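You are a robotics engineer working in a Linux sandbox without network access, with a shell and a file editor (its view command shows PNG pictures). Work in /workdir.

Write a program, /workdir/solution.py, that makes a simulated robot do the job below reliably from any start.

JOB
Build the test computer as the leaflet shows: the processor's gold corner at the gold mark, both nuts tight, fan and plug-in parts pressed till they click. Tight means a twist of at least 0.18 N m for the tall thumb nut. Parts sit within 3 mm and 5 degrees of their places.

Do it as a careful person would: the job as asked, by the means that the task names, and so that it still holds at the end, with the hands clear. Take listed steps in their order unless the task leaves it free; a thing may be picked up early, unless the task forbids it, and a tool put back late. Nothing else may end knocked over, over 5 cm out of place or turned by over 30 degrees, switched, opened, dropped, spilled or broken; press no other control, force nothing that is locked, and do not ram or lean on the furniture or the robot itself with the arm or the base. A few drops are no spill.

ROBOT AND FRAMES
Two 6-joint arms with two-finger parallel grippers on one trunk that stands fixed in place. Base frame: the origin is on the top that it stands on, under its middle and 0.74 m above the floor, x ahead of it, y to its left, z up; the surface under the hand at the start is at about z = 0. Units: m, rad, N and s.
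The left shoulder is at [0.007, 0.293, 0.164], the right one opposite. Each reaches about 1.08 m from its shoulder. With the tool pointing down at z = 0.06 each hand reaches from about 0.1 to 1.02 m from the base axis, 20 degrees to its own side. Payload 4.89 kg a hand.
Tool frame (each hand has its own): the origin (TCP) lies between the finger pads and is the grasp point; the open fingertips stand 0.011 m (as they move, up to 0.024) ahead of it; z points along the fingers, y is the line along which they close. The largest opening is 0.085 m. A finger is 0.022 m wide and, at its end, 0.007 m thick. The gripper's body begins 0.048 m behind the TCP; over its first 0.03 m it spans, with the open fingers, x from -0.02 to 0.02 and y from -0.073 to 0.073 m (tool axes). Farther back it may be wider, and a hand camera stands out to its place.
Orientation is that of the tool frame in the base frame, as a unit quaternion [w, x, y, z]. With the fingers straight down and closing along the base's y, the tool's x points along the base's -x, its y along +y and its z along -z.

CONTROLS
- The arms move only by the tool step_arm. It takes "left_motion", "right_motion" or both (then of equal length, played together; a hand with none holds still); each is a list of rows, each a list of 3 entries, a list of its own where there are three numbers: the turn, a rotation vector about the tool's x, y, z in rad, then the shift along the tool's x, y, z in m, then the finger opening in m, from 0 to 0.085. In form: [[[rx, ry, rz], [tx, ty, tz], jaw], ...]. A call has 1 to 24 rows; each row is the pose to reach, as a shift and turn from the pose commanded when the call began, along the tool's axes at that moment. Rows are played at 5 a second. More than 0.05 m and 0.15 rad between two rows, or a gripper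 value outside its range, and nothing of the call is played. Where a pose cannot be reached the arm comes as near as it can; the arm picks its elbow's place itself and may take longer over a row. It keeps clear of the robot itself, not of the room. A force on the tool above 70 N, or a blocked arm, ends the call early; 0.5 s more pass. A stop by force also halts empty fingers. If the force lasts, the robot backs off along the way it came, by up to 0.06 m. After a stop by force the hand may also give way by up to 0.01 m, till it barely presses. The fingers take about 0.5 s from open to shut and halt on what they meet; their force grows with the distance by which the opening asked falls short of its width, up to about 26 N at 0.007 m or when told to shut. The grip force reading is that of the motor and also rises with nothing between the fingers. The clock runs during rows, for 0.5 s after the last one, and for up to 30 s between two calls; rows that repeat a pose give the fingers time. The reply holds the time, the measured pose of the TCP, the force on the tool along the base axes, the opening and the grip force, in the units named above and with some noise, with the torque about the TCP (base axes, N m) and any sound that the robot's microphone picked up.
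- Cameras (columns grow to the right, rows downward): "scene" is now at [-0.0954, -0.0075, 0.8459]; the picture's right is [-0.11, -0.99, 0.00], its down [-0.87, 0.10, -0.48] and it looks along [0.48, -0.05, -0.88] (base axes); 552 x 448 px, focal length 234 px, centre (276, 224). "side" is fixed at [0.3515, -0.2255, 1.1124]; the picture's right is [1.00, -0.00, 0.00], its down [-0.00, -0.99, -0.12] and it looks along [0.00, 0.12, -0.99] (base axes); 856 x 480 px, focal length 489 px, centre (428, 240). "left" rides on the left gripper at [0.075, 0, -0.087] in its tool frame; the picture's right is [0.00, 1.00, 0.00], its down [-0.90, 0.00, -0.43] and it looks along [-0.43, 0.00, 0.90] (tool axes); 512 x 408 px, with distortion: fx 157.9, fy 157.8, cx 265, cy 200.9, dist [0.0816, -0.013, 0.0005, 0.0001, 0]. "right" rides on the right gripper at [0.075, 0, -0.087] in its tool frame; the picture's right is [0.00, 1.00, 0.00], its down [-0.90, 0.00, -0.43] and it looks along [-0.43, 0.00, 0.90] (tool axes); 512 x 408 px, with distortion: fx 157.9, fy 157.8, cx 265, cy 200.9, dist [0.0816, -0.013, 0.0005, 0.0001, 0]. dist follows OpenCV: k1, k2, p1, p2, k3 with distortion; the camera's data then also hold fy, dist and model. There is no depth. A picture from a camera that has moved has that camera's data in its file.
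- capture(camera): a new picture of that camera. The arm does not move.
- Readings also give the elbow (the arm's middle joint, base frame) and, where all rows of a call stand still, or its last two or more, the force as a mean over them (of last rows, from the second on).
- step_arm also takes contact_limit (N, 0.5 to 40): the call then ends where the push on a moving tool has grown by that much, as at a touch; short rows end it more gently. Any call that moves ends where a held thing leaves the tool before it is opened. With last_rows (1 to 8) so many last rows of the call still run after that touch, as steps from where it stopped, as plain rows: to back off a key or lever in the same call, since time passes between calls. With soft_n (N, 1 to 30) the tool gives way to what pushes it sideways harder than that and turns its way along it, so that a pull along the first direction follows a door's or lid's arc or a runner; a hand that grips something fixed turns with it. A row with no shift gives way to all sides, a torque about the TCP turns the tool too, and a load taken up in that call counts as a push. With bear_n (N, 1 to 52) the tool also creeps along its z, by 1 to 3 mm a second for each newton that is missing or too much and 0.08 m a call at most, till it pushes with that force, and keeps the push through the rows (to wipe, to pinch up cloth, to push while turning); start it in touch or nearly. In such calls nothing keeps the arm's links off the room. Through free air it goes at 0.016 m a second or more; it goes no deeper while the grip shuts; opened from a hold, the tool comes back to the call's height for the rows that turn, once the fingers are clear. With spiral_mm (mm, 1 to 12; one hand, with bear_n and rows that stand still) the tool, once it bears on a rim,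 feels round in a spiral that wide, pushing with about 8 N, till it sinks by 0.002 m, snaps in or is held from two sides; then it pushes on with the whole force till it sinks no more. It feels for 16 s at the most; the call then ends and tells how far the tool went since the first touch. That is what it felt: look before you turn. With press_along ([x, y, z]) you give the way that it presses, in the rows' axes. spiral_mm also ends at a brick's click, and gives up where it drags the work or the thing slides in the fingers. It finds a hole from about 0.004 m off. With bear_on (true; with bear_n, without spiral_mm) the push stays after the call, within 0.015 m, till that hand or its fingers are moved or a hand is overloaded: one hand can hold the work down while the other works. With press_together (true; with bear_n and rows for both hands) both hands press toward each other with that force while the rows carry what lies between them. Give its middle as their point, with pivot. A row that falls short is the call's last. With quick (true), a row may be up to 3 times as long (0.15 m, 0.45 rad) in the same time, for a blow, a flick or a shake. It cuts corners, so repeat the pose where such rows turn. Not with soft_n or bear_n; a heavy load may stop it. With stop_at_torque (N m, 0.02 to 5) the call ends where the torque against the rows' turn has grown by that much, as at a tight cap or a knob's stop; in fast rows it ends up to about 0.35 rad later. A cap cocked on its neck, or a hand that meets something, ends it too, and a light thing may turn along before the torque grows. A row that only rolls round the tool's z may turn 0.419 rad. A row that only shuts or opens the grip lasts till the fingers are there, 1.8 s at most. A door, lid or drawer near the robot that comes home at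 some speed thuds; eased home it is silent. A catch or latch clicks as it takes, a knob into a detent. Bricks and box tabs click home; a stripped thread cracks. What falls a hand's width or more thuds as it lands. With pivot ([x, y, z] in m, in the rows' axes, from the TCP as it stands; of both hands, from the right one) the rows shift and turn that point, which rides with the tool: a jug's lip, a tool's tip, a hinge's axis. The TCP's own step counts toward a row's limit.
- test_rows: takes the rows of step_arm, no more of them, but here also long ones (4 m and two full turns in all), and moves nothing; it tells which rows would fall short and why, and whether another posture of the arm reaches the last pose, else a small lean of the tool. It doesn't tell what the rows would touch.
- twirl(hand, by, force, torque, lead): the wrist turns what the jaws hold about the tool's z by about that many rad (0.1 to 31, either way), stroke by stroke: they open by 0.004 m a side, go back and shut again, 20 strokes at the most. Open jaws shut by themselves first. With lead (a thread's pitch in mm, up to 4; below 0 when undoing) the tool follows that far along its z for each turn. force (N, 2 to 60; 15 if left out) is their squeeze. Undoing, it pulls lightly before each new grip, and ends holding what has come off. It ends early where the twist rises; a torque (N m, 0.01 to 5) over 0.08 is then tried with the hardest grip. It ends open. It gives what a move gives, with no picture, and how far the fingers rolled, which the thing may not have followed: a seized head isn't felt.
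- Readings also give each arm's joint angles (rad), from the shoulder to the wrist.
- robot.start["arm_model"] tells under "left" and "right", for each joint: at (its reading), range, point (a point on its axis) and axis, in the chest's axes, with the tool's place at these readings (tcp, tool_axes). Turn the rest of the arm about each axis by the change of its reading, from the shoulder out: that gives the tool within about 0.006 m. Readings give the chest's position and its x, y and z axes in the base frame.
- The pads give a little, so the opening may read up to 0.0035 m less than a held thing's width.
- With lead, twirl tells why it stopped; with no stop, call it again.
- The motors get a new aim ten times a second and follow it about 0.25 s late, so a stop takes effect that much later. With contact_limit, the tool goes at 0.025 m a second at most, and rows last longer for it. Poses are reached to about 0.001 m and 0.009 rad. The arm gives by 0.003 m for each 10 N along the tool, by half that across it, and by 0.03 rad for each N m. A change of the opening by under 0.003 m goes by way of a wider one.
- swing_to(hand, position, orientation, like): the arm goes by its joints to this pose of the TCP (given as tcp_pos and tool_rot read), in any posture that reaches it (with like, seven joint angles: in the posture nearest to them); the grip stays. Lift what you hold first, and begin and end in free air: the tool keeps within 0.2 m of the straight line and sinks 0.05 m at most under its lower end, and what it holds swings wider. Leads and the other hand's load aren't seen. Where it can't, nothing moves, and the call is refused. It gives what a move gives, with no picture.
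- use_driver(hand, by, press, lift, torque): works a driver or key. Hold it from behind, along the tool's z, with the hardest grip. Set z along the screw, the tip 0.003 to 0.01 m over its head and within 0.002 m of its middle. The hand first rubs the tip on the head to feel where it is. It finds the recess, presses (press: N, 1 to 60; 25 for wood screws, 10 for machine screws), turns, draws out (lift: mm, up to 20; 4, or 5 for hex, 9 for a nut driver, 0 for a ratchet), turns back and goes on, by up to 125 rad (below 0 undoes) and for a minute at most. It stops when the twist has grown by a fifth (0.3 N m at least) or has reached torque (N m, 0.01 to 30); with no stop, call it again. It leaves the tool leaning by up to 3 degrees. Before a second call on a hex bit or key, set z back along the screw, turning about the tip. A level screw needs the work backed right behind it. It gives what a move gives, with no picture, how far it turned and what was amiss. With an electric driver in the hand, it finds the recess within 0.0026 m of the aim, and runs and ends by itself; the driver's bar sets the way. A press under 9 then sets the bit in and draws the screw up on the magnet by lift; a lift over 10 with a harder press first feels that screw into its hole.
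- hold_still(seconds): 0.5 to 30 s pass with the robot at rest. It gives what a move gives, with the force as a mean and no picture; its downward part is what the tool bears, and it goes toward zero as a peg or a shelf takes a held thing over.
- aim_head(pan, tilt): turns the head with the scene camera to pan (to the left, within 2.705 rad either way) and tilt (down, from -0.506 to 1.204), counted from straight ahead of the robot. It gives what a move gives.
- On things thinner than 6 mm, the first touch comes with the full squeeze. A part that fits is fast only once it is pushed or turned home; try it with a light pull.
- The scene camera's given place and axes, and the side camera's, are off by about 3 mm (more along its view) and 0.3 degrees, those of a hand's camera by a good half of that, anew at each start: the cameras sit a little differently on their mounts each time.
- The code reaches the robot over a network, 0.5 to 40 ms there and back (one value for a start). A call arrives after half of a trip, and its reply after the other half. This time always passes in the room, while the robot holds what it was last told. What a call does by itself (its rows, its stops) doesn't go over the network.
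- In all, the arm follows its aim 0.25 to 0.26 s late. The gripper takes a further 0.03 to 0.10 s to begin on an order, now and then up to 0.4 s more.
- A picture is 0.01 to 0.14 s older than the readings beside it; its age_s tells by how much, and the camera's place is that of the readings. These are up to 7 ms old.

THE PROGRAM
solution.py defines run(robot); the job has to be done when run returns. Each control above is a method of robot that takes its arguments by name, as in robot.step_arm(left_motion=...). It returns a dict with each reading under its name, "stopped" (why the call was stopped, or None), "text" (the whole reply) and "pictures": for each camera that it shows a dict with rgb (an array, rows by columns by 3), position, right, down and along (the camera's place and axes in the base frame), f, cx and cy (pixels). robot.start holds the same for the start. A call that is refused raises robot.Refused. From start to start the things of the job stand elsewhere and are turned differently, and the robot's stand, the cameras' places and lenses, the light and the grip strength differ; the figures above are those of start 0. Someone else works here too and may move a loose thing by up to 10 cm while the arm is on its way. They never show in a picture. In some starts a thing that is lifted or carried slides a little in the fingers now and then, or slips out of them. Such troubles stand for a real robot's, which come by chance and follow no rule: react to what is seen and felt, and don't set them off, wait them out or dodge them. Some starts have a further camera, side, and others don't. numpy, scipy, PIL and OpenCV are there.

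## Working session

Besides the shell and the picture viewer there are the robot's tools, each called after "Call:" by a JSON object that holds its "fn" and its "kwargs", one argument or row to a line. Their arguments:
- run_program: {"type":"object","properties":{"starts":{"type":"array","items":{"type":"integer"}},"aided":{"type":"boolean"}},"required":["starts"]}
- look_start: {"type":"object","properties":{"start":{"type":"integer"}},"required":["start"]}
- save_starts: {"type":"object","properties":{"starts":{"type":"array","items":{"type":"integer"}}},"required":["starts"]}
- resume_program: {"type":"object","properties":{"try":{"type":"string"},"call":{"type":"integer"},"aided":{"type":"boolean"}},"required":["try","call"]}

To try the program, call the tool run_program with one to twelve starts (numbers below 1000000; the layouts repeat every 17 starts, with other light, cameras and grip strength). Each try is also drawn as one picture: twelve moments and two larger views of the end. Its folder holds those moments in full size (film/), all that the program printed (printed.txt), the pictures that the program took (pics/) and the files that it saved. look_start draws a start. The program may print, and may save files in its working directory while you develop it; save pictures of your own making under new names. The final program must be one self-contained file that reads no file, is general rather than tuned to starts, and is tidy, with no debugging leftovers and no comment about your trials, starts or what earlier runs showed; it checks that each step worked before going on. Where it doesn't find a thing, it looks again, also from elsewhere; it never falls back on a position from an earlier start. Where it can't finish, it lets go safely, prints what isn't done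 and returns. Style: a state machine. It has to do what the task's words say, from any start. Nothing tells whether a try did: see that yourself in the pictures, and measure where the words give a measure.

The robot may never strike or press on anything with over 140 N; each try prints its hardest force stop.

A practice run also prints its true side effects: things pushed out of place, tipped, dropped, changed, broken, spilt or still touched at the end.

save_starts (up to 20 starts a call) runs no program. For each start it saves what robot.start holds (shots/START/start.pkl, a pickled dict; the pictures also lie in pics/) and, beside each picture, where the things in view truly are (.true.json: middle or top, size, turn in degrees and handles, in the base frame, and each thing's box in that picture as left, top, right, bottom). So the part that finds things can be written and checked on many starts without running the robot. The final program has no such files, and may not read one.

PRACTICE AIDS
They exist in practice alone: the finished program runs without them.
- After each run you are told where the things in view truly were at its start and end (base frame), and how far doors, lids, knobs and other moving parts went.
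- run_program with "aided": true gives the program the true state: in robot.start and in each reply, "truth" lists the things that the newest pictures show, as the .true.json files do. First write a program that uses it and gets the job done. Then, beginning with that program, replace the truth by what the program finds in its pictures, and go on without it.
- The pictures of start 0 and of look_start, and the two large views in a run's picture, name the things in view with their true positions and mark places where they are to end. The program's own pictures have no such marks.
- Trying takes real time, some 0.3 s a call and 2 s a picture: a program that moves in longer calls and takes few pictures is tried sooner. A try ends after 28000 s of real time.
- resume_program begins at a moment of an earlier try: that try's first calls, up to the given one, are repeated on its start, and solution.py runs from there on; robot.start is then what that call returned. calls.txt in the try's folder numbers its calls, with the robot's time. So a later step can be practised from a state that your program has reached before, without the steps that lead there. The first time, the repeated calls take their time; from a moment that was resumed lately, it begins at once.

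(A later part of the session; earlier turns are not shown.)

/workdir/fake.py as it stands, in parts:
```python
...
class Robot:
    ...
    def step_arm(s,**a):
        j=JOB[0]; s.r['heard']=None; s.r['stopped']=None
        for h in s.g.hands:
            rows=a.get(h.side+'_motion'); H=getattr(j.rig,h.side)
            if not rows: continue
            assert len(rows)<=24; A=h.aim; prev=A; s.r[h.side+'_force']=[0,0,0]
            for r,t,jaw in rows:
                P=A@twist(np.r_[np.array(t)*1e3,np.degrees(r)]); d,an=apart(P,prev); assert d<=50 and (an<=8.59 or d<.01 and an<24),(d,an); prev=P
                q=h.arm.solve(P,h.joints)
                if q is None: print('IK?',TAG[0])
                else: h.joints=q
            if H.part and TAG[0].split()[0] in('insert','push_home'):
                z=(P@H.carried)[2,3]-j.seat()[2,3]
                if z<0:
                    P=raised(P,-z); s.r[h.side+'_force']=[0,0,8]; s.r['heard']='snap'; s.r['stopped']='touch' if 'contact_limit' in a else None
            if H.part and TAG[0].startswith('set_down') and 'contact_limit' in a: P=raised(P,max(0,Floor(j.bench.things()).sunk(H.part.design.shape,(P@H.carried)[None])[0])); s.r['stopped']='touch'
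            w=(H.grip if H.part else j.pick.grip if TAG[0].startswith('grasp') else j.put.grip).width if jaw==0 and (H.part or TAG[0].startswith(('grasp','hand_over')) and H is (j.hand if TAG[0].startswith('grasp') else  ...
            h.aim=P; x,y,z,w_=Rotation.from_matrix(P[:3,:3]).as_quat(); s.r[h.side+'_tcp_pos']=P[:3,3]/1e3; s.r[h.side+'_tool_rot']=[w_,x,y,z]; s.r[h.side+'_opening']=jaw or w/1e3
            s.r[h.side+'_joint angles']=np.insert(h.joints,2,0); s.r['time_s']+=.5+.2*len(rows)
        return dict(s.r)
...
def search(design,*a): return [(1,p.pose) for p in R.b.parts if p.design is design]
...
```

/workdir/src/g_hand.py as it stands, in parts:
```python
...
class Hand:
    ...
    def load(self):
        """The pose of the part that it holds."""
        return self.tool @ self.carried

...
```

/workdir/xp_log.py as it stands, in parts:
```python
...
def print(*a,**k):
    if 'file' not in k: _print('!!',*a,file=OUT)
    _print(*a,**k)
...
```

```bash
cd /workdir && cat > lg.sh <<'E'
# lg.sh run from to
awk -v a="$2" -v b="$3" '$0~a{p=1} p&&b!=""&&$0~b{exit} p' runs/$1/detail.txt | grep -v "^    stock\|^next_part\|^plan \|^approach\|^grasp\|^carry_over\|^release\|^inspect\|^aim\|    board" | sed -e 's/  */ /g' -e 's/\[ /[/g' -e 's/ \]/]/g' -e 's/(left hand)//;s/(right hand)//' -e 's/ real[0-9]*//' -e "s/'//g" -e 's/stopped in row [0-9]* : the force on the tool changed by as much as was asked.*/TOUCH/' | cut -c1-${W:-230}
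E
sh lg.sh 010_start0 "^inspect processor" "^inspect memory module 2" | grep -v "^ measure"
```

```text
 l w38 o54 c1.0+4.3 tip[-8. 0. 6.] z[-0.7 0. -0.7] y[0. 1. 0.] -> l w38 o54 c1.0+7.3 tip[-8. 0. 6.] z[-0.7 0. -0.7] y[0. 1. 0.] 
 settled in 3
 load True [0.2 0.1 -0. -1.1 -0.1 -0.3] [1.21, 0.54] e-t[0.2 0.5 0.1] y-90 t2
insert processor #56 t106
 OFFSET
 #57 l t108 [1.1 -1.1 10.2 0.1 0.1 0.1] e-t[-0.2 -0.1 -0.4] y-90 t1 F [-0.5 -0.2 -0.2] o37.2 
 settled in 1
 #58 l t110 [1.3 -0.9 5.9 0.2 0.1 0.] e-t[0. 0.1 -0.7] y-90 t1 F [-0.1 -0.2 0.3] o37.2 ["TOUCH
 #59 l t111 [1.2 -0.7 4.8 0.2 0.2 -0.1] e-t[-0.1 0.3 -0.8] y-90 t1 F [-0.9 2.4 3.5] {bear_n: 5} o37.2 
 #60 l t116 [0.7 0. 0.6 0.3 -0.2 0.6] e-t[0.3 0. -1.] y-89 t1 F [-1. -0.1 7.2] {bear_n: 10, spiral_mm: 3} o37.2 [the left tool went since the first touch: [-0.0008, 0.001, -0.0041], stopped in row 3 : it sank and bears again, or i
 #61 l t118 [0.6 -0.1 0.6 0.3 -0.2 0.6] e-t[0.2 -0.1 1.] y-89 t0 F [-0.2 0.1 0.] o53.8 
 #62 l t119 [405.8 -55.1 80.7] F [0. 0. -0.2] o53.8 
check processor #62 t119
 l w37 o53 c6.5+1.9 tip[0. 0. 2.] z[0. 0. -1.] y[0. 1. 0.] -> l w37 o53 c6.5+4.8 tip[0. 0. 2.] z[0. 0. -1.] y[0. 1. 0.] 
 settled in 2
 load True [-0.1 -0.1 -0.8 1.6 -1.2 -0.2] [1.29, 0.91] e-t[-0.1 -0. -0.2] y-90 t2
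insert copper block #80 t150
 OFFSET
 #81 l t152 [-1.7 1.1 6.6 0.1 0. -0.3] e-t[0.4 -0.1 -0.4] y-90 t1 F [0. 0. -1.4] o37.5 
 settled in 1
 #82 l t154 [-1.7 0.8 2. -0. 0. -0.3] e-t[0.4 -0.4 -0.] y-90 t1 F [-0.4 -0.1 -0.6] o37.5 ["TOUCH
 #83 l t155 [-1.6 0.6 1.9 -0.1 0.1 -0.4] e-t[0.4 0.4 -0.1] y-90 t1 F [0.1 0.7 3.9] {bear_n: 5} o37.5 
 #84 l t162 [-0.4 -0.2 -1. 1.1 -1.9 -0.1] e-t[0.5 0.5 -0.9] y-90 t1 F [0.1 0.1 6.9] {bear_n: 10, spiral_mm: 3} o37.5 [the left tool went since the first touch: [0.0004, -0.0015, -0.0027], stopped in row 3 : it sank and bears again
 #85 l t163 [-0.1 -0.2 -1. 1.1 -1.9 -0.1] e-t[0.8 0.5 -0.9] y-90 t0 F [-0.5 -0.3 -0.] o53.8 
 #86 l t165 [364.9 -60.5 101.4] F [0.6 0.1 0.2] o53.8 
check copper block #86 t165
 r w50 o66 c1.5+2.2 tip[0. 0. 6.] z[0. 0. -1.] y[1. 0. 0.] -> r w50 o66 c1.5+2.3 tip[0. 0. 6.] z[0. 0. -1.] y[1. 0. 0.] 
 settled in 2
 load True [0.1 0. 0.3 -0.4 0.2 -0.] [0.90, 0.42] e-t[-0.1 0.3 -0.1] y-90 t0
insert cooler #105 t194
 OFFSET
 #106 r t196 [2. -0.2 19.8 0.2 -0.2 -0.1] e-t[0.1 0.3 -0.6] y-90 t1 F [0.2 -0.6 -1.2] o49.8 
 settled in 1
 #107 r t198 [1.7 -0.1 15.5 0.2 -0.1 -0.2] e-t[-0.2 0.4 0.1] y-90 t1 F [-1. -0.4 -0.3] o49.8 ["TOUCH
 #108 r t199 [0.9 -0.3 13. 0.3 -0. -0.] e-t[0. 0.2 -0.4] y-90 t1 F [-1.7 0.2 0.4] {bear_n: 5} o49.8 
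 #109 r t205 [-0.5 0.9 -0.7 0.1 -1. -0.3] e-t[0.3 0.5 -0.1] y-90 t1 F [-2.4 0.2 4.5] {bear_n: 10, spiral_mm: 3} o49.8 [the right tool went since the first touch: [-0.0023, 0.0011, -0.0002], stopped in row 3 : it sank and bears aga
 #110 r t206 [-0.6 0.9 -0.7 0.1 -1. -0.3] e-t[0.2 0.5 -0.1] y-90 t0 F [0.1 0.2 0.1] o66.3 
 #111 r t208 [361.8 -57.5 110.7] F [0.7 -0.3 0.9] o66.3 
check cooler #111 t208
 l w25 o41 c4.4+1.9 tip[0. 0. 26.] z[0. 0. -1.] y[0.9 -0.5 0.] -> l w25 o41 c4.4+2.6 tip[0. 0. 26.] z[0. 0. -1.] y[0.9 -0.5 0.] 
 settled in 3
 load True [0.4 0.4 0.2 -0.6 0.7 -4.2] [0.61, 0.54] e-t[0.1 -0.8 -0.4] y63 t1
insert nut 1 #131 t241
 #132 l t243 [-0. 0.6 13.8 -0.1 -0.3 -0.] e-t[0. -0.1 -0.2] y59 t0 F [0.1 0.2 0.] o25.7 
 #133 l t245 [0. 0.6 13.4 0.1 0. 0.] e-t[0.2 -0.1 0.4] y59 t0 F [-0.3 1.8 -1.] o25.7 
 #134 l t246 [-0.4 0.3 13.7 0. 0.1 -0.] e-t[-0.2 -0.4 -0.3] y59 t0 F [0.6 0.3 -0.6] o25.7 
 settled in 3
 #135 l t248 [0.2 0. 5.7 -0. -0. -0.] e-t[0.3 -0.7 -0.3] y59 t0 F [0.9 -0.5 -0.2] o25.7 ["TOUCH
 #136 l t249 [0.1 -0.1 5.7 -0.2 -0.1 -0.] e-t[0.3 -0.7 -0.3] y59 t0 F [0.5 -2.5 3.4] {bear_n: 5} o25.7 
screw nut 1 #136 t249
 #137 l t250 [0.1 -0.1 5.7 -0.2 0.1 -0.] e-t[0.3 -0.7 -0.3] y59 t0 F [-0.6 -3.2 1.7] o25.7 
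 #138 r t254 [298.3 -358.9 280.2] F [0.1 0. 0.2] o0.1 
 #139 l t255 [-0. 0.6 4.3 -0.2 0.1 -0.] e-t[0.2 0. -1.7] y59 t0 F [0. -0.7 0.3] o34.3 
 #140 l t257 [-0.7 1.3 4.1 -1.7 -1.4 -138.7] e-t[-0.2 1.1 -1.9] y59 t0 F [0.3 0.1 0.] o34.3 
 #141 l t258 [-1.2 0.7 4.2 -1.8 -1.5 -139.2] e-t[-0.7 0.6 -1.8] y59 t0 F [-0.8 -2.4 0.4] o25.3 
 #142 l t262 [-1.3 0.5 2.4 -1.4 -0.7 -111.5] e-t[-1. 0.2 -2.6] y84 t0 F [1.7 -5.3 0.3] o25.3 
 #143 l t263 [-1.3 0.5 2.4 -1.4 -0.7 -111.5] e-t[-1. 0.2 -2.6] y84 t0 F [0.6 -3.9 -1.1] o25.3 
 #144 l t264 [-1.2 0.4 2.4 -1.4 -0.7 -111.5] e-t[-0.9 0.1 -2.6] y84 t0 F [-0. -0.3 -0.1] o34.6 
 #145 l t267 [-1.1 1.3 3.2 -1.5 -1.2 -139.1] e-t[-0.6 1. -1.8] y84 t0 F [-0.3 0.7 -0.4] o34.6 
 #146 l t269 [-1.2 1.1 3.4 -1.5 -1.2 -139.1] e-t[-0.7 0.8 -1.6] y83 t0 F [-0.8 -0.7 0.5] o24.8 
 #147 l t272 [-1.7 0.7 2. -1.2 -1.1 -111.9] e-t[-1.4 0.4 -2.] y110 t0 F [1.6 -5.8 -0.2] o24.8 
 #148 l t273 [-1.6 0.8 2. -1.2 -1.1 -111.9] e-t[-1.3 0.5 -2.] y110 t0 F [0.6 -4.8 0.1] o24.8 
 #149 l t274 [-1.5 0.8 2. -1.1 -1. -112.2] e-t[-1.3 0.5 -2.] y110 t0 F [-0.1 -0.1 -0.1] o34.7 
 #150 l t278 [-1.8 1.5 2.1 -1.7 -1.4 -138.8] e-t[-1.3 1.3 -1.9] y110 t0 F [0.3 -0.6 -0.1] o34.7 
 #151 l t279 [-1.8 1.3 2.3 -1.7 -1.4 -138.7] e-t[-1.3 1.1 -1.7] y110 t0 F [-0.6 -0.8 0.] o24.8 
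 #152 l t283 [-2.1 0.8 0.6 -1.2 -0.7 -110.9] e-t[-1.8 0.5 -2.4] y139 t0 F [0.8 -0.9 0.2] o24.8 
 #153 l t285 [-2.1 0.8 0.6 -1.2 -0.7 -110.9] e-t[-1.8 0.5 -2.4] y139 t0 F [1.2 -2.7 -3.7] o24.8 
 #154 l t287 [-1.4 1.3 1.3 -1.4 -1.1 -111.2] e-t[-1.1 1.1 -1.7] y139 t0 F [0.1 -0.2 -1.2] o34.8 
 #155 l t290 [-0.7 1. 1.7 -1.8 -1.1 -138.8] e-t[-0.2 0.7 -1.3] y139 t0 F [0.5 0.3 0.3] o34.8 
 #156 l t291 [-1.3 1.3 2.2 -1.7 -1. -138.8] e-t[-0.9 1. -0.8] y139 t0 F [-0.3 1. 0.6] o24.9 
 #157 l t296 [-1.3 0.7 1.7 -1.1 -0.8 -111.1] e-t[-1. 0.4 -0.3] y169 t0 F [1.4 -1.3 -3.] o24.9 
 #158 l t296 [-1.4 0.6 1.7 -1.3 -0.8 -111.1] e-t[-1.1 0.3 -0.3] y169 t0 F [-0.1 0.6 -0.2] o24.9 
 #159 l t298 [-1.4 0.7 1.3 -1.3 -0.8 -111.1] e-t[-1.1 0.4 -0.7] y169 t0 F [0.1 -0.1 -0.5] o33.9 
 #160 l t302 [-1.6 2.6 0.6 -1.5 -1.2 -139.3] e-t[-1.1 2.3 -1.4] y169 t0 F [0.3 0.1 -0.7] o33.9 
 #161 l t303 [-2. 2.1 0.8 -1.7 -1.2 -139.3] e-t[-1.5 1.9 -1.2] y170 t0 F [-1.1 -0.6 -0.1] o24.7 
 #162 l t306 [-2.2 0.9 -0.2 -1.3 -0.8 -111.9] e-t[-1.9 0.6 -1.2] y-161 t0 F [-2.3 -0.2 0.3] o24.7 
 #163 l t307 [-2.2 0.9 -0.2 -1.3 -0.8 -111.9] e-t[-1.9 0.6 -1.2] y-161 t0 F [-3.6 0.2 0.1] o24.7 
 #164 l t359 [0.1 1.3 -3.1 1.2 0.5 82.3] e-t[0.6 0.4 -3.1] y35 t0 F [-0.2 0. -0.1] o37.7 [fingers rolled: 9.146, strokes: 6, stopped: the twist at the wrist rose to the torque asked for]
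 #165 l t360 [0.1 1.3 -3.1 1.2 0.5 82.3] e-t[0.6 0.4 -3.1] y35 t0 F [0.1 0.1 0.1] o37.7 
 #166 l t362 [364.1 -8.7 136.8] F [-0.4 -0.2 -0.3] o37.8 
check nut 1 #166 t362
 r w25 o41 c4.4+2.8 tip[0. 0. 26.] z[0. 0. -1.] y[-1. 0. 0.] -> r w25 o41 c4.4+2.1 tip[0. 0. 26.] z[0. 0. -1.] y[-1. 0. 0.] 
 settled in 2
 load True [-0.2 -0.9 -0.2 1.4 0.1 -15.5] [1.01, 0.62] e-t[-0.3 0.3 0.1] y3 t1
insert nut 2 #184 t394
 #185 r t396 [-0.9 0.5 12.8 -0.2 -0.1 0.] e-t[0.6 0.1 -0.3] y-12 t0 F [-0.5 0. -0.8] o25.5 
 #186 r t397 [0.3 0.5 12.5 -0.2 -0.1 0.] e-t[0.8 0.1 -0.6] y-12 t0 F [0.3 0.1 0.3] o25.5 
 #187 r t399 [-1.1 -0.3 13.6 -0.2 0.2 0.1] e-t[0.5 0.3 -0.5] y-12 t0 F [0. 0. -0.8] o25.5 
 #188 r t400 [0.2 -0.2 13.5 -0. 0. -0.1] e-t[0.7 0.3 -0.6] y-13 t0 F [0.1 0.7 0.] o25.5 
 settled in 4
 #189 r t402 [0.1 0.1 5.2 0.1 -0.3 -0.2] e-t[0.6 0.5 -0.9] y-12 t0 F [0.9 1. -2.9] o25.5 ["TOUCH
 #190 r t403 [0.2 0.1 5.2 0. -0.2 -0.2] e-t[0.6 0.6 -0.9] y-12 t0 F [1.4 -1.1 5.3] {bear_n: 5} o25.5 
screw nut 2 #190 t403
 #191 r t404 [0.1 0.1 5.2 0.2 -0.3 -0.2] e-t[0.5 0.6 -0.9] y-12 t0 F [2.3 2.2 3.9] o25.5 
 #192 l t407 [297.5 361.7 280.5] F [0.1 -0.4 -0.2] o0.0 
 #193 r t409 [0.1 0. 5.1 0.2 -0.3 -0.2] e-t[0.5 0.5 -1.] y-12 t0 F [-0.1 0.1 0.1] o34.4 
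 #194 r t410 [-3.1 -0.4 4.2 3. -0.7 119.6] e-t[-1.9 -0.5 -1.8] y-12 t0 F [1. -1. 0.4] o34.4 
 #195 r t412 [-3.2 0.1 4.4 2.9 -0.9 119.6] e-t[-2.1 -0. -1.6] y-12 t0 F [-0.4 2.2 0.3] o25.3 
 #196 r t415 [-2.1 0. 3.7 3.2 -1. 147.] e-t[-0.8 0.1 -1.3] y26 t0 F [3.6 4.4 0.1] o24.7 
 #197 r t416 [-2.1 0.1 3.7 3.3 -1.1 146.8] e-t[-0.9 0.1 -1.3] y26 t0 F [2.8 3.9 2.1] o24.7 
 #198 r t418 [-2.1 0. 3.6 3.2 -1. 146.6] e-t[-0.8 0.1 -1.4] y25 t0 F [0.1 0.1 0.] o34.8 
 #199 r t421 [-3.6 0.1 3.6 2.8 -0.5 120.] e-t[-2.4 0.1 -1.4] y25 t0 F [0. -0.7 -0.3] o34.8 
 #200 r t422 [-3.6 -0.2 3.7 2.7 -0.3 119.9] e-t[-2.4 -0.2 -1.3] y26 t0 F [0.2 -0.6 0.6] o24.7 
 #201 r t426 [-2.6 -0.5 2.9 3.4 -0.7 147.4] e-t[-1.3 -0.3 -1.1] y57 t0 F [0.2 0.4 0.3] o24.7 
 #202 r t426 [-2.6 -0.6 2.9 3.4 -0.7 147.4] e-t[-1.3 -0.4 -1.1] y57 t0 F [-0.6 -0.2 3.1] o24.7 
 #203 r t428 [-2.6 -0.7 1.8 3.4 -0.7 147.4] e-t[-1.3 -0.5 -2.2] y57 t0 F [0. -0.3 0.8] o34.6 
 #204 r t431 [-3. 0. 2.4 3.2 -0.7 119.4] e-t[-1.8 -0. -1.6] y57 t0 F [-0.2 0.5 0.1] o34.6 
 #205 r t432 [-3.2 0.1 2.6 3.1 -0.6 119.6] e-t[-2. -0. -1.4] y57 t0 F [-0.1 0.6 0.2] o24.8 
 #206 r t436 [-2.8 -0.6 2. 3.5 -0.8 146.9] e-t[-1.4 -0.6 -1.] y86 t0 F [-0.2 -0.2 0.6] o24.8 
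 #207 r t437 [-2.8 -0.6 2. 3.4 -0.7 147.2] e-t[-1.5 -0.5 -1.] y87 t0 F [-0.2 -0.2 2.6] o24.8 
 #208 r t438 [-2.8 -0.8 0.9 3.4 -0.7 147.2] e-t[-1.5 -0.7 -2.1] y87 t0 F [-0.2 -0.1 0.5] o34.8 
 #209 r t441 [-2.7 0.3 1.4 2.9 -0.4 119.6] e-t[-1.5 0.3 -1.6] y87 t0 F [-0.8 -0.5 -0.2] o34.8 
 #210 r t442 [-2.5 0.1 1.4 2.7 -0.4 119.5] e-t[-1.3 0.1 -1.6] y87 t0 F [0.4 -0.5 0.6] o24.5 
 #211 r t446 [-2.3 -0.2 0.9 3.2 -1. 146.9] e-t[-1. -0.1 -1.1] y116 t0 F [3.9 0.7 -0.5] o24.5 
 #212 r t447 [-2.1 -0.1 0.9 3. -1.2 146.7] e-t[-0.9 -0.1 -1.1] y116 t0 F [3.7 -0.8 1.6] o24.5 
 #213 r t448 [-3.4 -0. -0.2 3.8 -1. 147.1] e-t[-2. 0. -2.2] y116 t0 F [0.6 0.1 0.4] o34.7 
 #214 r t451 [-3.3 0.6 0.9 2.8 -0.7 119.3] e-t[-2.2 0.6 -1.1] y116 t0 F [0.4 0.4 0.] o34.7 
 #215 r t453 [-3.2 0.1 1. 2.6 -0.4 119.2] e-t[-2. 0.1 -1.] y117 t0 F [0.3 -1.4 0.4] o24.9 
 #216 r t456 [-2.9 -0.7 0.4 3.1 -0.9 146.4] e-t[-1.6 -0.6 -0.6] y146 t0 F [4.1 0.8 -0.4] o24.9 
 #217 r t457 [-2.9 -0.7 0.4 3.1 -0.9 146.4] e-t[-1.6 -0.6 -0.6] y146 t0 F [4.3 -0.2 -1.] o24.9 
 #218 r t519 [-0.2 -0.2 -0.7 0.2 -0.4 16.9] e-t[0.2 0.2 -0.8] y-39 t0 F [0.1 -0.1 -0.1] o37.9 [fingers rolled: 9.529, strokes: 7, stopped: the twist at the wrist rose to the torque asked for]
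 #219 r t520 [-0.2 -0.2 -0.7 0.2 -0.4 16.9] e-t[0.2 0.2 -0.8] y-39 t0 F [0.2 -0.1 0.3] o37.9 
 #220 r t522 [366. -103.7 136.5] F [0.6 1.2 0.7] o37.9 
check nut 2 #220 t522
 l w50 o66 c3.5+3.9 tip[0. 0. 6.] z[0. 0. -1.] y[0. 1. 0.] -> l w50 o66 c3.5+2.8 tip[0. 0. 6.] z[0. 0. -1.] y[0. 1. 0.] 
 settled in 6
 load True [-0.3 -0.1 0.5 0.8 -0.1 -0.3] [1.09, 1.26] e-t[0. -0.1 -0.2] y-180 t0
insert fan #242 t558
 OFFSET
 #243 l t560 [-1.7 3.4 10.2 -0.1 -0.1 -0.] e-t[-0.5 -0.1 -0.4] y180 t0 F [0.7 0.5 0.1] o50.3 
 #244 l t561 [-1.6 2.8 10.1 -0.1 -0.1 -0.] e-t[0.6 -0.7 -0.5] y180 t0 F [1. -0.7 0.] o50.3 
 #245 l t563 [-1.4 2.9 10.1 0.1 -0.3 0.5] e-t[-0.2 -0.6 -0.4] y-180 t1 F [-0.2 -1.2 0.7] o50.3 
 #246 l t564 [-2.1 1.9 10.9 0.1 -0.3 -0.1] e-t[0.1 -0.6 0.4] y180 t1 F [0.3 1. 0.1] o50.3 
 #247 l t565 [-2.6 1. 10.3 0.2 0.2 0.4] e-t[-0.3 -0.5 -0.3] y-180 t0 F [-0.1 0.7 0.1] o50.3 
 #248 l t567 [-2.2 2.1 10.8 -0.1 -0.3 0.5] e-t[0. -0.4 -0.8] y-180 t1 F [0.2 -0.2 -0.6] o50.3 
 #249 l t568 [-1.4 1.7 10.3 -0.1 -0.3 -0.1] e-t[-0.2 -0.8 -0.3] y180 t1 F [0.4 -0.4 -0.9] o50.3 
 settled in 7
 #250 l t569 [-1.1 2.4 6.7 -0.1 -0.3 -0.1] e-t[0.1 -0.1 0.1] y180 t1 F [0.1 -0.5 1.2] o50.3 ["TOUCH
 #251 l t570 [-1.4 2.4 6.6 -0.1 -0.1 -0.2] e-t[-0.2 -0.1 0.] y180 t0 F [-0. 1.3 4.4] {bear_n: 5} o50.3 
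 #252 l t573 [-1.1 0.6 -0.3 -0.3 0.2 0.1] e-t[0.2 0.1 0.1] y180 t0 F [-0.4 -0.3 6.1] {bear_n: 10, spiral_mm: 3} o50.3 [the left tool went since the first touch: [0.0007, -0.0016, -0.0071], heard: snap, stopped in row 3 : it sank a
push_home fan #252 t573
 #253 l t574 [-1.2 0.6 -0.5 -0.3 -0.1 0.1] e-t[0. 0.1 -0.1] y180 t0 F [0.1 0. 0.3] o67.0 
 #254 l t576 [363.4 -56.9 143.2] F [0.3 -0.1 -0.2] o67.0 
check fan #254 t576
 r w6 o22 c2.3+2.3 tip[0. 0. 16.] z[0. 0. -1.] y[0. 1. 0.] -> r w6 o22 c2.3+2.0 tip[0. 0. 16.] z[0. 0. -1.] y[0. 1. 0.] 
 settled in 3
 load True [0.1 -0.4 0.7 0.7 -0.1 0.2] [0.82, 0.97] e-t[-0.3 -0.4 -0.2] y-90 t0
insert memory module 1 #274 t604
 OFFSET
 #275 r t607 [1.2 0.4 17.5 -0. 0.3 -0.5] e-t[0.5 -0.6 -0.] y-90 t1 F [0.1 0. -0.7] o5.9 
 #276 r t608 [1.8 -0.1 15.7 0.2 0.3 0.] e-t[0.1 -0.2 0.2] y-90 t1 F [-0.4 -0.2 -0.2] o5.9 
 #277 r t609 [1.4 -0. 15.9 0.3 0. -0.2] e-t[0.6 -0.1 -0.6] y-90 t1 F [0.4 0.3 -0.8] o5.9 
 #278 r t611 [1.3 0. 15.6 -0. 0. 0.2] e-t[0.5 0. 0.1] y-90 t1 F [0.1 0. -0.3] o5.9 
 #279 r t612 [1.8 -0.3 15.8 -0. 0. -0.3] e-t[-0. -0.3 -0.7] y-90 t1 F [-0.5 0.1 -0.9] o5.9 
 #280 r t613 [2.1 -0.3 16.2 -0. 0. -0.3] e-t[0.3 -0.3 -0.3] y-90 t1 F [0.3 1.5 -1.3] o5.9 
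 #281 r t615 [2.2 -0.3 16.1 -0. 0. 0.3] e-t[0.4 -0.3 -0.4] y-90 t1 F [1.1 -0.3 -0.7] o5.9 
 #282 r t616 [1.4 0.1 15.8 0.1 0. 0.2] e-t[0.6 0.1 -0.7] y-90 t1 F [0.4 -1. -0.9] o5.9 
 #283 r t617 [1.5 -0. 15.7 0.1 -0.1 0.2] e-t[0.7 -0. 0.2] y-90 t1 F [0.1 0.2 -0.1] o5.9 
 #284 r t619 [1.2 -1.2 15.5 0.1 -0.1 0.2] e-t[0.4 -0.2 -0.] y-90 t1 F [-0.7 -0.4 -0.4] o5.9 
 settled in 10
 #285 r t620 [0.4 -0.1 9.8 0.1 0.3 0.2] e-t[0.7 -0.1 -0.7] y-90 t1 F [-3. 0.5 -0.1] o5.9 ["TOUCH
 #286 r t621 [0.6 -0.3 8.5 0.1 0.2 0.2] e-t[0.8 -0.3 -0.] y-90 t1 F [-4. -0.1 2.5] {bear_n: 5} o5.9 
 #287 r t629 [0.5 -0.6 3.6 0.8 -0.5 0.3] e-t[0.5 0.2 -0.9] y-90 t2 F [-0.5 0.1 7.4] {bear_n: 10, spiral_mm: 3} o5.9 [the right tool went since the first touch: [-0.0007, -0.0008, -0.004], stopped in row 3 : it sank and bears again
push_home memory module 1 #287 t629
 #288 r t631 [0.7 -0.5 0.8 0.8 -0.4 0.2] e-t[0.8 0.3 -0.7] y-90 t1 F [-2.9 -1.2 11.] {bear_n: 14} o5.9 [heard: snap]
 #289 r t632 [0.6 -0.5 0.8 0.8 -0.3 0.2] e-t[0.7 0.3 -0.7] y-90 t1 F [0.2 0. 0.3] o22.1 
 #290 r t634 [330.9 -144.7 104.3] F [-0.8 -0.7 -0.3] o22.1 
check memory module 1 #290 t634
```

```bash
cd /workdir && cat > lg.sh <<'E'
# lg.sh run from to
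python3 - "$@" <<'P'
import sys,re,os
run,a,b=(sys.argv[1:]+[''])[:3]; W=int(os.environ.get('W',200)); on=False; out=[]; st=''
for l in open(f'/workdir/runs/{run}/detail.txt'):
    l=l.rstrip()
    if re.search(a,l): on=True
    if on and b and re.search(b,l): break
    if not on: continue
    if not l.startswith((' ','!')): st=l.split()[0]
    if l.startswith('    settled'):
        n=int(l.split()[-1]); 
        if st in('insert','hand_over'):
            del out[len(out)-n:len(out)-1]
        continue
    if re.match('    stock|next_part|plan |approach|grasp|carry_over|release|aim|    board|push_home',l): continue
    if st=='screw' and l.startswith('     #') and '[' not in l.split(' o')[-1]: continue
    if st=='release' and l.startswith('     #') and 'heard' not in l: continue
    if l.startswith('    measure') and not os.environ.get('M') and st!='check': continue
    l=re.sub(r'stopped in row \d+ \(\w+ hand\): the force on the tool changed by as much as was asked.*','TOUCH',l)
    l=re.sub(r'stopped in row \d+ \(\w+ hand\):','S:',l); l=re.sub(r"the \w+ tool went since the first touch: \[.*?\]',",'',l); l=re.sub(r' real\d+','',l)
    l=re.sub(r' +',' ',l).replace('[ ','[').replace(' ]',']').replace("'",'').replace('-0. ','0 ').replace('. ',' ').replace('.]',']').replace('bear_n: ','b').replace(', spiral_mm: ',' sp')
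    l=re.sub(r' t\d{2,} ',' ',l).replace('it sank and bears again, or is held from both sides','SANK')
    out.append(l[:W])
print('\n'.join(out))
P
E
sh lg.sh 010_start0 "^inspect memory module 2"; grep -h "spiral_mm" runs/010*/detail.txt | sed 's/.*stopped in row [0-9]* ([a-z]* hand)//' | sort | uniq -c
```

```text
inspect memory module 2 #292 t634
 r w6 o22 c5.2+1.8 tip[0 0 27] z[0 0 -1] y[0 1 0] -> r w6 o16 c5.2+4.0 tip[0 0 27] z[0 0 -1] y[0 1 0]
 load True [0.4 0.6 0.4 -1.1 -0.1 -0.3] [0.54, 0.45] e-t[0.1 0.4 0.1] y-90 t1
insert memory module 2 #307 t657
 OFFSET
 #309 r [1.7 -0.5 12.9 0 0.1 0] e-t[0 0.3 -0.6] y-90 t0 F [-0.7 -0.9 0.2] o6.0
 #310 r [1.4 -0.1 7.3 0 -0.3 0] e-t[-0.4 0.7 -0.2] y-90 t2 F [-0.1 0.4 -0.4] o6.0 ["TOUCH
 #311 r [2 0.1 6.7 0 -0.2 0] e-t[-0.8 0.9 0.2] y-90 t2 F [-1.3 -0.1 3.7] {b5} o6.0
 #312 r [-0.7 1.9 1.7 -0.7 0.9 0.5] e-t[-0.1 0.9 -0.8] y-90 t4 F [0 0 7.1] {b10 sp3} o6.0 [ heard: snap, S: it sank and bears again, or is held from two sides; the commanded pose is now the measured o
check memory module 2 #314 t678
 measure memory module 2 0.46 [0.5 -0.4 2.5 -4.8 -0.1 -0.1] [0.76, 0.18] tilt 5 e-t[0.8 -0.3 -0.1] y-90 t4
inspect memory module 3 #316 t678
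 r w6 o22 c5.2+2.1 tip[0 0 27] z[0 0 -1] y[0 1 0] -> r w6 o16 c5.2+3.9 tip[0 0 27] z[0 0 -1] y[0 1 0]
 load True [0.1 0 0.2 -0.1 0 0.2] [0.84, 0.98] e-t[0.3 -0.5 -0.2] y-90 t2
insert memory module 3 #331 t702
 OFFSET
 #332 r [-1.4 0 15.2 0.5 -0.2 -0.2] e-t[0 -0.6 -0.3] y-90 t2 F [-0.6 0 0.2] o5.9
 #333 r [-0.2 0.4 10.4 0.5 -0.4 -0.2] e-t[0 -0.2 -0.1] y-90 t2 F [3.1 0.1 0] o5.9 ["TOUCH
 #334 r [-0.3 0.6 9.4 0.5 -0.3 -0.2] e-t[0.1 0 -0.1] y-90 t2 F [2.6 -0.7 3.2] {b5} o5.9
 #335 r [-0.2 2 5.1 -0.1 0.9 -0.2] e-t[0.5 0.5 -0.4] y-90 t1 F [0.2 0.1 7.7] {b10 sp3} o5.9 [ S: it sank and bears again, or is held from two sides; the commanded pose is now the measured one]
 #336 r [-0.2 2.1 5 -0.1 0.9 -0.1] e-t[0.5 0.6 -0.5] y-90 t2 F [-3.6 -1.4 12.5] {b14} o5.9
 #337 r [0.1 1.7 1.2 -0.2 0.9 -0.2] e-t[0.8 0.2 -1.3] y-90 t3 F [-3.9 -2 15.2] {b20} o5.9 [heard: snap]
check memory module 3 #339 t719
 measure memory module 3 0.86 [0.3 -0.3 1.9 -4.2 0 0.1] [0.86, 0.84] tilt 4 e-t[0.7 -0.6 -0.6] y-90 t3
inspect memory module 4 #341 t719
 r w6 o22 c5.2+2.2 tip[0 0 27] z[0 0 -1] y[0 1 0] -> r w6 o16 c5.2+3.8 tip[0 0 27] z[0 0 -1] y[0 1 0]
 load True [0 -0.3 1 0.6 0 0] [0.61, 0.21] e-t[-0.3 -0.2 -0.6] y-90 t0
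insert memory module 4 #357 t744
 OFFSET
 #362 r [0 1.8 14.4 0.3 0.2 0] e-t[0.7 -0.1 1] y-90 t1 F [0.8 -0.6 -0.4] o6.0
 #363 r [0.8 2 7.6 0.3 0.2 0] e-t[0.5 0.1 1.2] y-90 t1 F [-1 -1.4 -0.5] o6.0 ["TOUCH
 #364 r [0.6 2.1 7.5 0.3 0.2 0] e-t[0.3 0.2 1.1] y-90 t1 F [-0.9 -0.1 4.8] {b5} o6.0
 #365 r [0 -0.8 6.5 0.5 -0.6 -0.2] e-t[0.4 -0.9 0.1] y-90 t3 F [0.1 -0.4 7.3] {b10 sp3} o6.0 [ S: it sank and bears again, or is held from two sides; the commanded pose is now the measured one]
 #366 r [-0.3 -0.8 26.3 0.5 -0.5 -0.1] e-t[0.2 -0.9 -0.1] y-90 t3 F [-0.3 -0.3 -0.4] o6.0
 load True [0.3 0.9 0.8 -1.5 0.3 0] [0.51, 0.34] e-t[0.2 -0.2 -0.8] y-90 t3
insert memory module 4 #368 t761
 #369 r [-0.4 0.1 15.4 0.3 0 -0.1] e-t[-0.1 -0.1 -0.1] y-90 t1 F [-0.6 0.7 0.1] o6.0
 #370 r [0.1 0.3 8.4 0.3 0 -0.1] e-t[0.4 0.1 -0.1] y-90 t1 F [0.7 -0.2 -1.1] o6.0 ["TOUCH
 #371 r [0 0.2 7.4 0.3 0.2 -0.1] e-t[0.4 0 -0.1] y-90 t1 F [-3.6 0.1 3.5] {b5} o6.0
 #372 r [0.5 0.8 1.2 0.7 -1.1 -0.3] e-t[0.5 0.5 -1.3] y-90 t1 F [0.8 0.6 7.5] {b10 sp3} o6.0 [ heard: snap, S: it sank and bears again, or is held from two sides; the commanded pose is now the measure
check memory module 4 #374 t784
 measure memory module 4 0.48 [0.2 -0.7 2.6 -2.3 0 0.1] [0.72, 0.25] tilt 2 e-t[0.6 -0.2 0.1] y-90 t1
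inspect network card #376 t784
 r w45 o61 c11.4+4.8 tip[-3 -33 30] z[-0.9 -0.3 0] y[0 0 -1] -> l w2 o18 c14.2+2.6 tip[0 20 50] z[0 0 -1] y[1 0 0] PASS
hand_over network card #387 t809
 #388 r [334 -16.4 213.1] F [-0.3 -0.9 0.3] o44.9
 #389 r [309.4 -9.2 215.8] F [1.1 -0.6 -0.5] o44.9
 #390 l [353.5 50.8 307.2] F [-0.6 -0.6 0.4] o12.1
 load True [-0.4 0.2 0.4 0.8 0.4 0.1] [1.26, 0.31] e-t[0.4 0.7 -1.3] y136 t49
 #394 l [352.4 28.5 286.9] F [-1.3 0.4 -0.2] o12.1
 #395 l [352 5.6 266.5] F [0 -0.6 0.1] o12.1
 #396 l [352 5.7 266.9] F [0.2 0.2 0.8] o0.1
 #397 l [352 5.7 266.9] F [-0.2 0.3 0.4] o11.9
 #398 l [352.8 39.8 297.6] F [0.5 -0.5 0.4] o11.9
!! network card: the other hand did not get hold of it
recover network card #398 t829
regrip network card #398 t829
hand_over network card #399 t834
 #400 r [309.8 -8.7 216.2] F [-0.4 -0.4 -0.8] o44.9
 #401 l [353.3 53.4 307.4] F [-0.3 1.4 0.6] o11.9
 load True [0 0 -0.2 -0.2 0.1 0] [1.26, 0.24] e-t[0.1 1.1 -1.3] y136 t49
 #406 l [353.9 29.4 285.9] F [0.2 0 0] o11.9
 #407 l [352.9 6.2 265.6] F [0.3 0.4 -0.1] o11.9
 #408 l [352.9 6.5 266.2] F [0.3 1.1 0.8] o0.0
 #409 l [352.9 6.5 266.1] F [0 0.1 0.5] o12.2
 #410 l [352.9 41.2 296.3] F [0.2 -0.1 -0.7] o12.2
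!! network card: the other hand did not get hold of it
recover network card #410 t849
regrip network card #410 t849
!! network card: the left hand was stopped on its way
set_down network card #411 t854
 #415 r [153.3 -212.6 24.1] F [0 -0.3 -0.9] o44.7 ["TOUCH
inspect buzzer #417 t868
 l w17 o33 c8.3+2.6 tip[5 0 4] z[1 0 0] y[0 1 0] -> r w17 o33 c6.6+2.1 tip[0 0 16] z[0 0 -1] y[1 -0.3 0] PASS
hand_over buzzer #431 t896
 #432 l [342.3 16.6 232.7] F [-0.8 -0.2 -0.3] o16.7
 #433 r [285.8 -49 285] F [0 0.7 0.1] o27.5
 load True [-0.1 0 -0.2 -1 -1.3 -0] [0.52, 0.62] e-t[-0.2 0.6 0.6] y-19 t49
 #437 r [303.8 -32 264.8] F [-0.5 -0.6 -1.1] o26.5
 #438 r [321.9 -17.4 244.9] F [-0.5 -0.2 0.7] o26.5
 #439 r [321.8 -17.6 244.8] F [-0.5 -0.6 -0.1] o16.9
 #440 l [342.3 16.8 232.3] F [-0.1 0.1 0.1] o24.4
 #441 l [342.5 64 271.5] F [-0.7 0.1 -0.1] o24.4
 load True [0.6 0.2 -0.2 -0.1 2.4 -5.4] [1.27, 0.85] e-t[0.4 0.2 -0] y-84 t0
insert buzzer #447 t928
 OFFSET
 #448 r [1.7 0.2 11.9 0.1 0.1 -0.2] e-t[0 0 0] y-90 t3 F [0.2 1.1 0.1] o16.9
 #449 r [2.1 0 8.7 0.1 -0.1 -0.2] e-t[-0.6 -0.2 -0.2] y-90 t3 F [-0.6 0.5 -0.1] o16.9 ["TOUCH
 #450 r [2.4 0.2 8.4 0.1 -0.1 -0.2] e-t[-0.3 0 0.5] y-90 t3 F [-0.5 -0.3 4.7] {b5} o16.9
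 #451 r [-0.1 0.3 0.3 0.5 -0.4 -0.6] e-t[0.1 1 -0.5] y-90 t1 F [0.1 0.7 7] {b10 sp3} o16.9 [ heard: snap, S: it sank and bears again, or is held from two sides; the commanded pose is now the measured 
check buzzer #453 t939
 measure buzzer 0.94 [0 -0.8 0.4 -1.1 -0.4 -0.2] [0.92, 0.94] tilt 1 e-t[0.1 0.2 -0.5] y-90 t1
inspect battery #455 t939
 r w18 o34 c3.9+2.3 tip[0 0 12] z[0 0 -1] y[-1 0 0] -> r w18 o34 c3.9+2.6 tip[0 0 12] z[0 0 -1] y[-1 0 0]
 load True [0.6 -0.1 0.8 -0.5 -0.2 0.2] [0.66, 0.70] e-t[-0.1 -0.3 -0.6] y90 t1
insert battery #470 t967
 OFFSET
 #476 r [1.9 -0.6 11.2 0 -0.2 -0.1] e-t[0.1 -0.1 -0.4] y90 t2 F [0.4 -1.2 -0.6] o18.1
 #477 r [2.4 -0.9 8.7 0 -0.2 -0.1] e-t[-0.4 -0.4 0.1] y90 t2 F [0.3 0.5 -0.1] o18.1 ["TOUCH
 #478 r [2 -1.2 8.6 -0.1 -0.3 -0.1] e-t[0.2 0.4 -0] y90 t2 F [0 0.1 3.4] {b5} o18.1
 #479 r [-0.2 -0.2 -0.4 0.3 0.1 -0.4] e-t[0.1 0.3 -1] y90 t0 F [0.3 1.5 6.1] {b10 sp3} o18.1 [ S: it sank and bears again, or is held from two sides; the commanded pose is now the measured one]
 #480 r [0 0 -0.5 0.3 0.1 -0.4] e-t[0.3 0.5 -0.1] y90 t0 F [-2.1 -2.4 12.3] {b14} o18.1
 #481 r [0.3 0.2 -0.5 0.3 0.1 -0.4] e-t[0.6 -0.3 -0.1] y90 t0 F [-3.1 -3.3 18.8] {b20} o18.1
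 #482 r [0.3 0.5 -1.3 0.6 0 -0.4] e-t[0.5 -0.1 -0.9] y90 t0 F [-2.9 -2 23.7] {b26} o18.1
check battery #484 t990
 measure battery 0.85 [0.3 0.1 0.2 -0.4 -0.5 -0.1] [0.82, 0.85] tilt 1 e-t[0.5 -0.3 -0.5] y90 t0
thumb battery #486 t990
 #487 r [256.5 -49.6 93.4] F [0 0.1 0.1] o0.2
 #488 r [256.8 -51.3 64.9] F [-0.3 -0.3 -0.5] o0.2
 #489 r [257.2 -51.3 64.9] F [-0.2 0.1 0.9] o0.2 ["TOUCH
 #490 r [257.2 -51.2 64.7] F [-3.5 -3.9 18.6] {b20} o0.2
 #491 r [257.3 -51.2 64.7] F [-5.2 -5.4 28.3] {b30} o0.2
 #492 r [257.3 -51.1 64.6] F [-7.4 -7.4 38.7] {b40} o0.2
 #493 r [257.5 -50.9 64.7] F [-9.1 -9.4 49.2] {b50} o0.2
 #494 r [257 -50.7 97.1] F [0 0 0.1] o0.2
 #495 r [257 -50.7 97] F [0.1 -0.1 0.3] o85.2
inspect disk drive #497 t1004
!! disk drive: the right hand was stopped on its way
recover disk drive #498 t1006
inspect disk drive #498 t1006
 l w12 o28 c3.0+1.7 tip[0 0 76] z[0 0 -1] y[0 1 0] -> l w12 o28 c3.0+2.4 tip[0 0 76] z[0 0 -1] y[0 1 0]
 #509 l [449.6 243.2 106.8] F [-0.1 4.2 0.1] o12.3
 load True [-0.6 0.5 -0.4 -0.4 -0.2 0.2] [0.42, 1.08] e-t[0.3 0 -0] y-90 t1
insert disk drive #515 t1029
 OFFSET
 #518 l [1.4 1 27.9 0.1 -0.1 0.2] e-t[-0.1 0.2 -0.2] y-90 t0 F [-0.2 0.3 -0.9] o12.3
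 #519 l [1 1.7 -0.2 0.2 0 0.2] e-t[0.6 -0.2 -0.3] y-90 t0 F [1.7 1.3 -4.5] o12.3 [heard: snap, "TOUCH
 #520 l [1 1.7 -0.2 0.2 0 0.2] e-t[0.6 -0.2 -0.3] y-90 t0 F [-0.9 1.3 3.8] {b5} o12.3
check disk drive #522 t1042
 measure disk drive 0.60 [0.6 1.6 0.1 -0.1 0.2 0.1] [0.68, 0.48] tilt 0 e-t[0.5 -0.1 0.1] y-90 t0
finish #524 t1042
!! The test computer is built.
      1      #289 r t622 [ 1.1 -1.9  5.3 -0.2  0.7  0.1] e-t[ 1.   0.2 -0.1] y-90 t3 F [-0.1  0.7  6.7] {'bear_n': 10, 'spiral_mm': 3} o6.4 ['the right tool went since the first touch: [0.0009, -0.0017, -0.0016]']
      1      #427 r t869 [ 3.   1.8  5.2  0.2 -0.4  2. ] e-t[-0.1 -0.7 -1.2] y-88 t5 F [-0.1  0.8  7.6] {'bear_n': 10, 'spiral_mm': 3} o6.0 ['the right tool went since the first touch: [0.0013, -0.0004, -0.0022]']
     33 : it sank and bears again, or is held from two sides; the commanded pose is now the measured one']
```

```bash
cd /workdir && for s in 0 5 7 13; do echo == $s; grep -B2 "stopped on its way" runs/010_start$s/detail.txt | grep -v "^--" | sed -e 's/  */ /g' | cut -c1-330; done; python3 - <<'E'
import json,glob
seen=set()
for f in glob.glob('/workdir/shots/0/pics/*.true.json'):
    d=json.load(open(f))
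    for t in d['things']:
        if t['name'] not in seen and ('card' in t['name'] or 'batt' in t['name']): seen.add(t['name']); print(t)
    print([k for k in d if k!='things'])
E
```

```text
== 0
recover network card #410 t849 real1223
regrip network card #410 t849 real1223
!! network card: the left hand was stopped on its way
next_part battery #497 t1004 real1436
inspect disk drive #497 t1004 real1436
!! disk drive: the right hand was stopped on its way
== 5
next_part memory module 1 #285 t593 real827
inspect memory module 2 #285 t593 real827
!! memory module 2: the right hand was stopped on its way
next_part memory module 2 #316 t650 real925
inspect memory module 3 #316 t650 real925
!! memory module 3: the left hand was stopped on its way
 r w6 o22 c8.3+2.9 tip[ 4. 0. 31.] z[-0.3 0. -0.9] y[0. 1. 0.] -> r w6 o16 c8.3+4.3 tip[ 4. 0. 31.] z[-0.3 0. -0.9] y[0. 1. 0.] 
approach memory module 4 #353 t705 real1020
!! memory module 4: the right hand was stopped on its way
recover memory module 4 #367 t726 real1044
inspect memory module 4 #367 t726 real1044
!! memory module 4: the right hand was stopped on its way
next_part battery #527 t1024 real1462
inspect disk drive #527 t1024 real1462
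!! disk drive: the right hand was stopped on its way
== 7
next_part memory module 3 #402 t818 real1202
inspect memory module 4 #402 t818 real1202
!! memory module 4: the right hand was stopped on its way
next_part memory module 4 #445 t891 real1330
inspect network card #445 t891 real1330
!! network card: the right hand was stopped on its way
== 13
carry_over copper block #76 t148 real233
 #77 l t150 [358.8 -20.8 120.3] F [ 0.1 0.7 -0.5] o0.0 ['stopped in row 11 (left hand): the held thing left the tool; the commanded pose is now the measured one']
!! copper block: the left hand was stopped on its way
carry_over nut 1 #154 t284 real367
 #155 l t286 [373.6 49.5 117.9] F [-1.1 0.3 -0.7] o0.1 ['stopped in row 10 (left hand): the held thing left the tool; the commanded pose is now the measured one']
!! nut 1: the left hand was stopped on its way
{'name': 'backup battery', 'centre': [0.356, -0.438, 0.019], 'size': [0.085, 0.018, 0.021], 'yaw': -13.0, 'tilt': 0, 'foot_top_z': [0.008, 0.029], 'box': [414, 388, 454, 406]}
{'name': 'network card', 'centre': [0.573, -0.411, 0.006], 'size': [0.08, 0.017, 0.053], 'yaw': 25.0, 'tilt': 90, 'foot_top_z': [-0.007, 0.019], 'box': [513, 366, 554, 402]}
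['time_s']
['time_s']
['time_s']
['time_s']
```

```bash
cd /workdir && sh lg.sh 010_start5 "^inspect network card" "^inspect disk" | cut -c1-170 | grep -v "^ #4[0-5]"; ls v | head -80 | tr '\n' ' '
```

```text
inspect network card #368 t728
 r w45 o61 c12.9+2.9 tip[-5 44 30] z[-1 0 -0] y[0 0 -1] -> l w2 o18 c14.2+2.4 tip[0 20 50] z[0 0 -1] y[1 0 0] PASS
hand_over network card #380 t748
 #381 r [350.3 -10.9 238.1] F [-0.2 -0.5 0.1] o44.6
 #382 l [268.1 47.2 281] F [1.5 -0.9 0.8] o11.8
 load True [-0.6 0.4 0.8 1.1 0.4 -0.5] [0.88, 0.32] e-t[-0.3 0 -0.6] y-155 t49
 #388 l [285.9 28.2 264.6] F [1.1 -0.5 0] o11.8
 #389 l [303.5 14 244.3] F [0.1 -0.2 0.2] o11.8
 #390 l [302.7 14.1 245.8] F [-1 -0.2 2.1] o0.0 [S: the held thing left the tool; the commanded pose is now the measured one]
 #391 l [302.7 14.1 245.7] F [0.2 0.3 0.2] o12.1
 #392 l [277.5 35.9 273.5] F [0.6 0 -0.3] o12.1
!! network card: the other hand did not get hold of it
recover network card #392 t769
regrip network card #392 t769
hand_over network card #393 t774
 #394 r [350.6 -11.3 238.4] F [0.5 -0.3 0.3] o44.6
 #395 l [268.3 43.8 284.2] F [-0.6 0.1 0] o12.1
 load True [-0.2 0 0.8 0.2 0.7 0.1] [0.88, 0.33] e-t[-0.4 0.3 -0.8] y-155 t50
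 #399 l [286.7 28.7 264.4] F [-0.1 1.2 -0.3] o12.1
!! network card: the other hand did not get hold of it
recover network card #403 t794
regrip network card #403 t794
hand_over network card #404 t799
 load True [0 0 0 0.1 0 -0] [0.87, 0.50] e-t[0.1 0.7 -1.3] y-155 t50
 load True [0.2 -0.7 0.5 0.6 0.1 -0] [0.05, 0.56] e-t[-0.7 0.2 -1] y-90 t1
insert network card #420 t828
check network card #426 t838
 measure network card 0.45 [-0.5 -0.7 -0.2 -0.6 -0.2 -0] [0.48, 0.41] tilt 1 e-t[-1.2 0.2 -0.7] y-90 t1
inspect buzzer #428 t838
 l w17 o23 c7.9+5.8 tip[3 0 14] z[0.9 0 -0.3] y[0 1 0] -> -
set_down buzzer #440 t862
inspect buzzer #444 t876
 l w17 o33 c8.3+2.6 tip[5 0 4] z[1 0 0] y[0 1 0] -> r w17 o33 c6.6+2.2 tip[0 0 16] z[0 0 -1] y[-1 0.3 0] PASS
hand_over buzzer #457 t899
 load True [-0.6 0.1 0.8 1.6 0.2 0.2] [0.56, 0.85] e-t[0 0.4 0.5] y151 t49
 #466 r [300.9 -32.3 264] F [-0.2 -0.8 0.5] o26.9
 #467 r [318 -15.8 244.6] F [-0.6 0.4 -0.4] o26.9
 #468 r [317.6 -16.2 244.2] F [-0.5 -0.4 0.1] o16.5
 #469 l [339.9 17.7 234.5] F [-0.2 -0.1 0.2] o24.7
 #470 l [341.8 63.6 272.7] F [-0.3 0.8 -0.2] o24.7
 load True [0.4 -0.3 0.3 0.6 2 -1.9] [1.33, 0.85] e-t[-0.3 0 0] y-95 t2
insert buzzer #476 t935
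 #478 r [0.5 -0.1 9.4 0.1 -0.5 -0.2] e-t[0.1 -0.2 -0.4] y-97 t2 F [0.1 0.2 -1] o16.5
 #479 r [0.3 0.4 8.8 0.1 -0.5 -0.1] e-t[-0.1 0.3 -0] y-97 t1 F [0 0.2 1.2] o16.5 ["TOUCH
 #480 r [0.4 0.4 8.8 0.1 -0.5 -0.1] e-t[0 0.3 -0] y-97 t1 F [-0.7 -1.1 5.3] {b5} o16.5
 #481 r [1 0.3 -0.2 -0.2 -1 3.1] e-t[0.6 0.2 -1] y-90 t2 F [-0.7 0.1 7.3] {b10 sp3} o16.7 [ heard: snap, S: it sank and bears again, or is held from two sides; the comman
check buzzer #483 t952
 measure buzzer 0.74 [0.3 -0.2 0.3 -1.8 -0.2 0.1] [0.97, 0.50] tilt 2 e-t[0 0 -0.5] y-90 t1
inspect battery #485 t952
 r w18 o34 c5.0+1.8 tip[0 0 15] z[0 0 -1] y[1 0 0] -> r w18 o34 c5.0+2.9 tip[0 0 15] z[0 0 -1] y[1 0 0]
 load True [0 0.1 -0.4 -0.1 -0.9 -0.3] [0.65, 0.63] e-t[0.5 -0.1 -0.4] y-90 t0
insert battery #501 t990
 #507 r [-0.2 -0.4 11.6 0 0.1 0.1] e-t[0.5 -0.6 0] y-90 t1 F [-0.3 -0.3 -0.1] o17.9
 #508 r [0.5 0.2 0.5 0.2 0.1 0.1] e-t[0.2 0 -0.1] y-90 t1 F [-0.1 0.3 0.5] o17.9 ["TOUCH
 #509 r [0.4 0.3 0.2 0.4 0.2 0.2] e-t[0.1 0 -0.4] y-90 t0 F [-0.4 -2.7 4] {b5} o17.9
 #510 r [0.4 0.4 -0.2 0 0.1 0.2] e-t[0.1 0.2 0.2] y-90 t0 F [-1.9 -6 12.6] {b14} o17.9
 #511 r [0.4 0.4 -0.2 0 0.1 0.2] e-t[0.1 0.2 0.2] y-90 t0 F [-2.9 -5.3 18.6] {b20} o17.9
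 #512 r [0.5 0.6 -1.5 0 0.1 0.2] e-t[0.2 0.4 -1.1] y-90 t0 F [-3 -5.8 23.7] {b26} o17.9
check battery #514 t1011
 measure battery 0.97 [0.6 0.8 0.6 -1.2 -0.7 0.3] [1.08, 0.74] tilt 1 e-t[0.1 0.8 0] y-90 t0
thumb battery #516 t1011
 #517 r [158.3 1.7 93.7] F [0 -0.1 -0.3] o0.2
 #518 r [158.6 1.9 65.2] F [0.1 0.3 0] o0.2
 #519 r [158.6 1.9 64.9] F [0.1 0.4 0.1] o0.2 ["TOUCH
 #520 r [158.7 1.9 64.7] F [-2.3 -5.2 17.9] {b20} o0.2
 #521 r [158.7 2 64.7] F [-3.7 -8.2 29.3] {b30} o0.2
 #522 r [158.5 1.9 64.7] F [-4.2 -10.7 39.1] {b40} o0.2
 #523 r [158.5 2 64.7] F [-3.9 -13.2 49.2] {b50} o0.2
 #524 r [157.8 2.4 95.8] F [0.4 0.3 0] o0.2
 #525 r [158.2 2.5 95.8] F [-0.1 -0.2 0.1] o85.1
a.png b.png cpu.png leaf.png m0.png m1.png m2.png o1.txt o2.txt 
```

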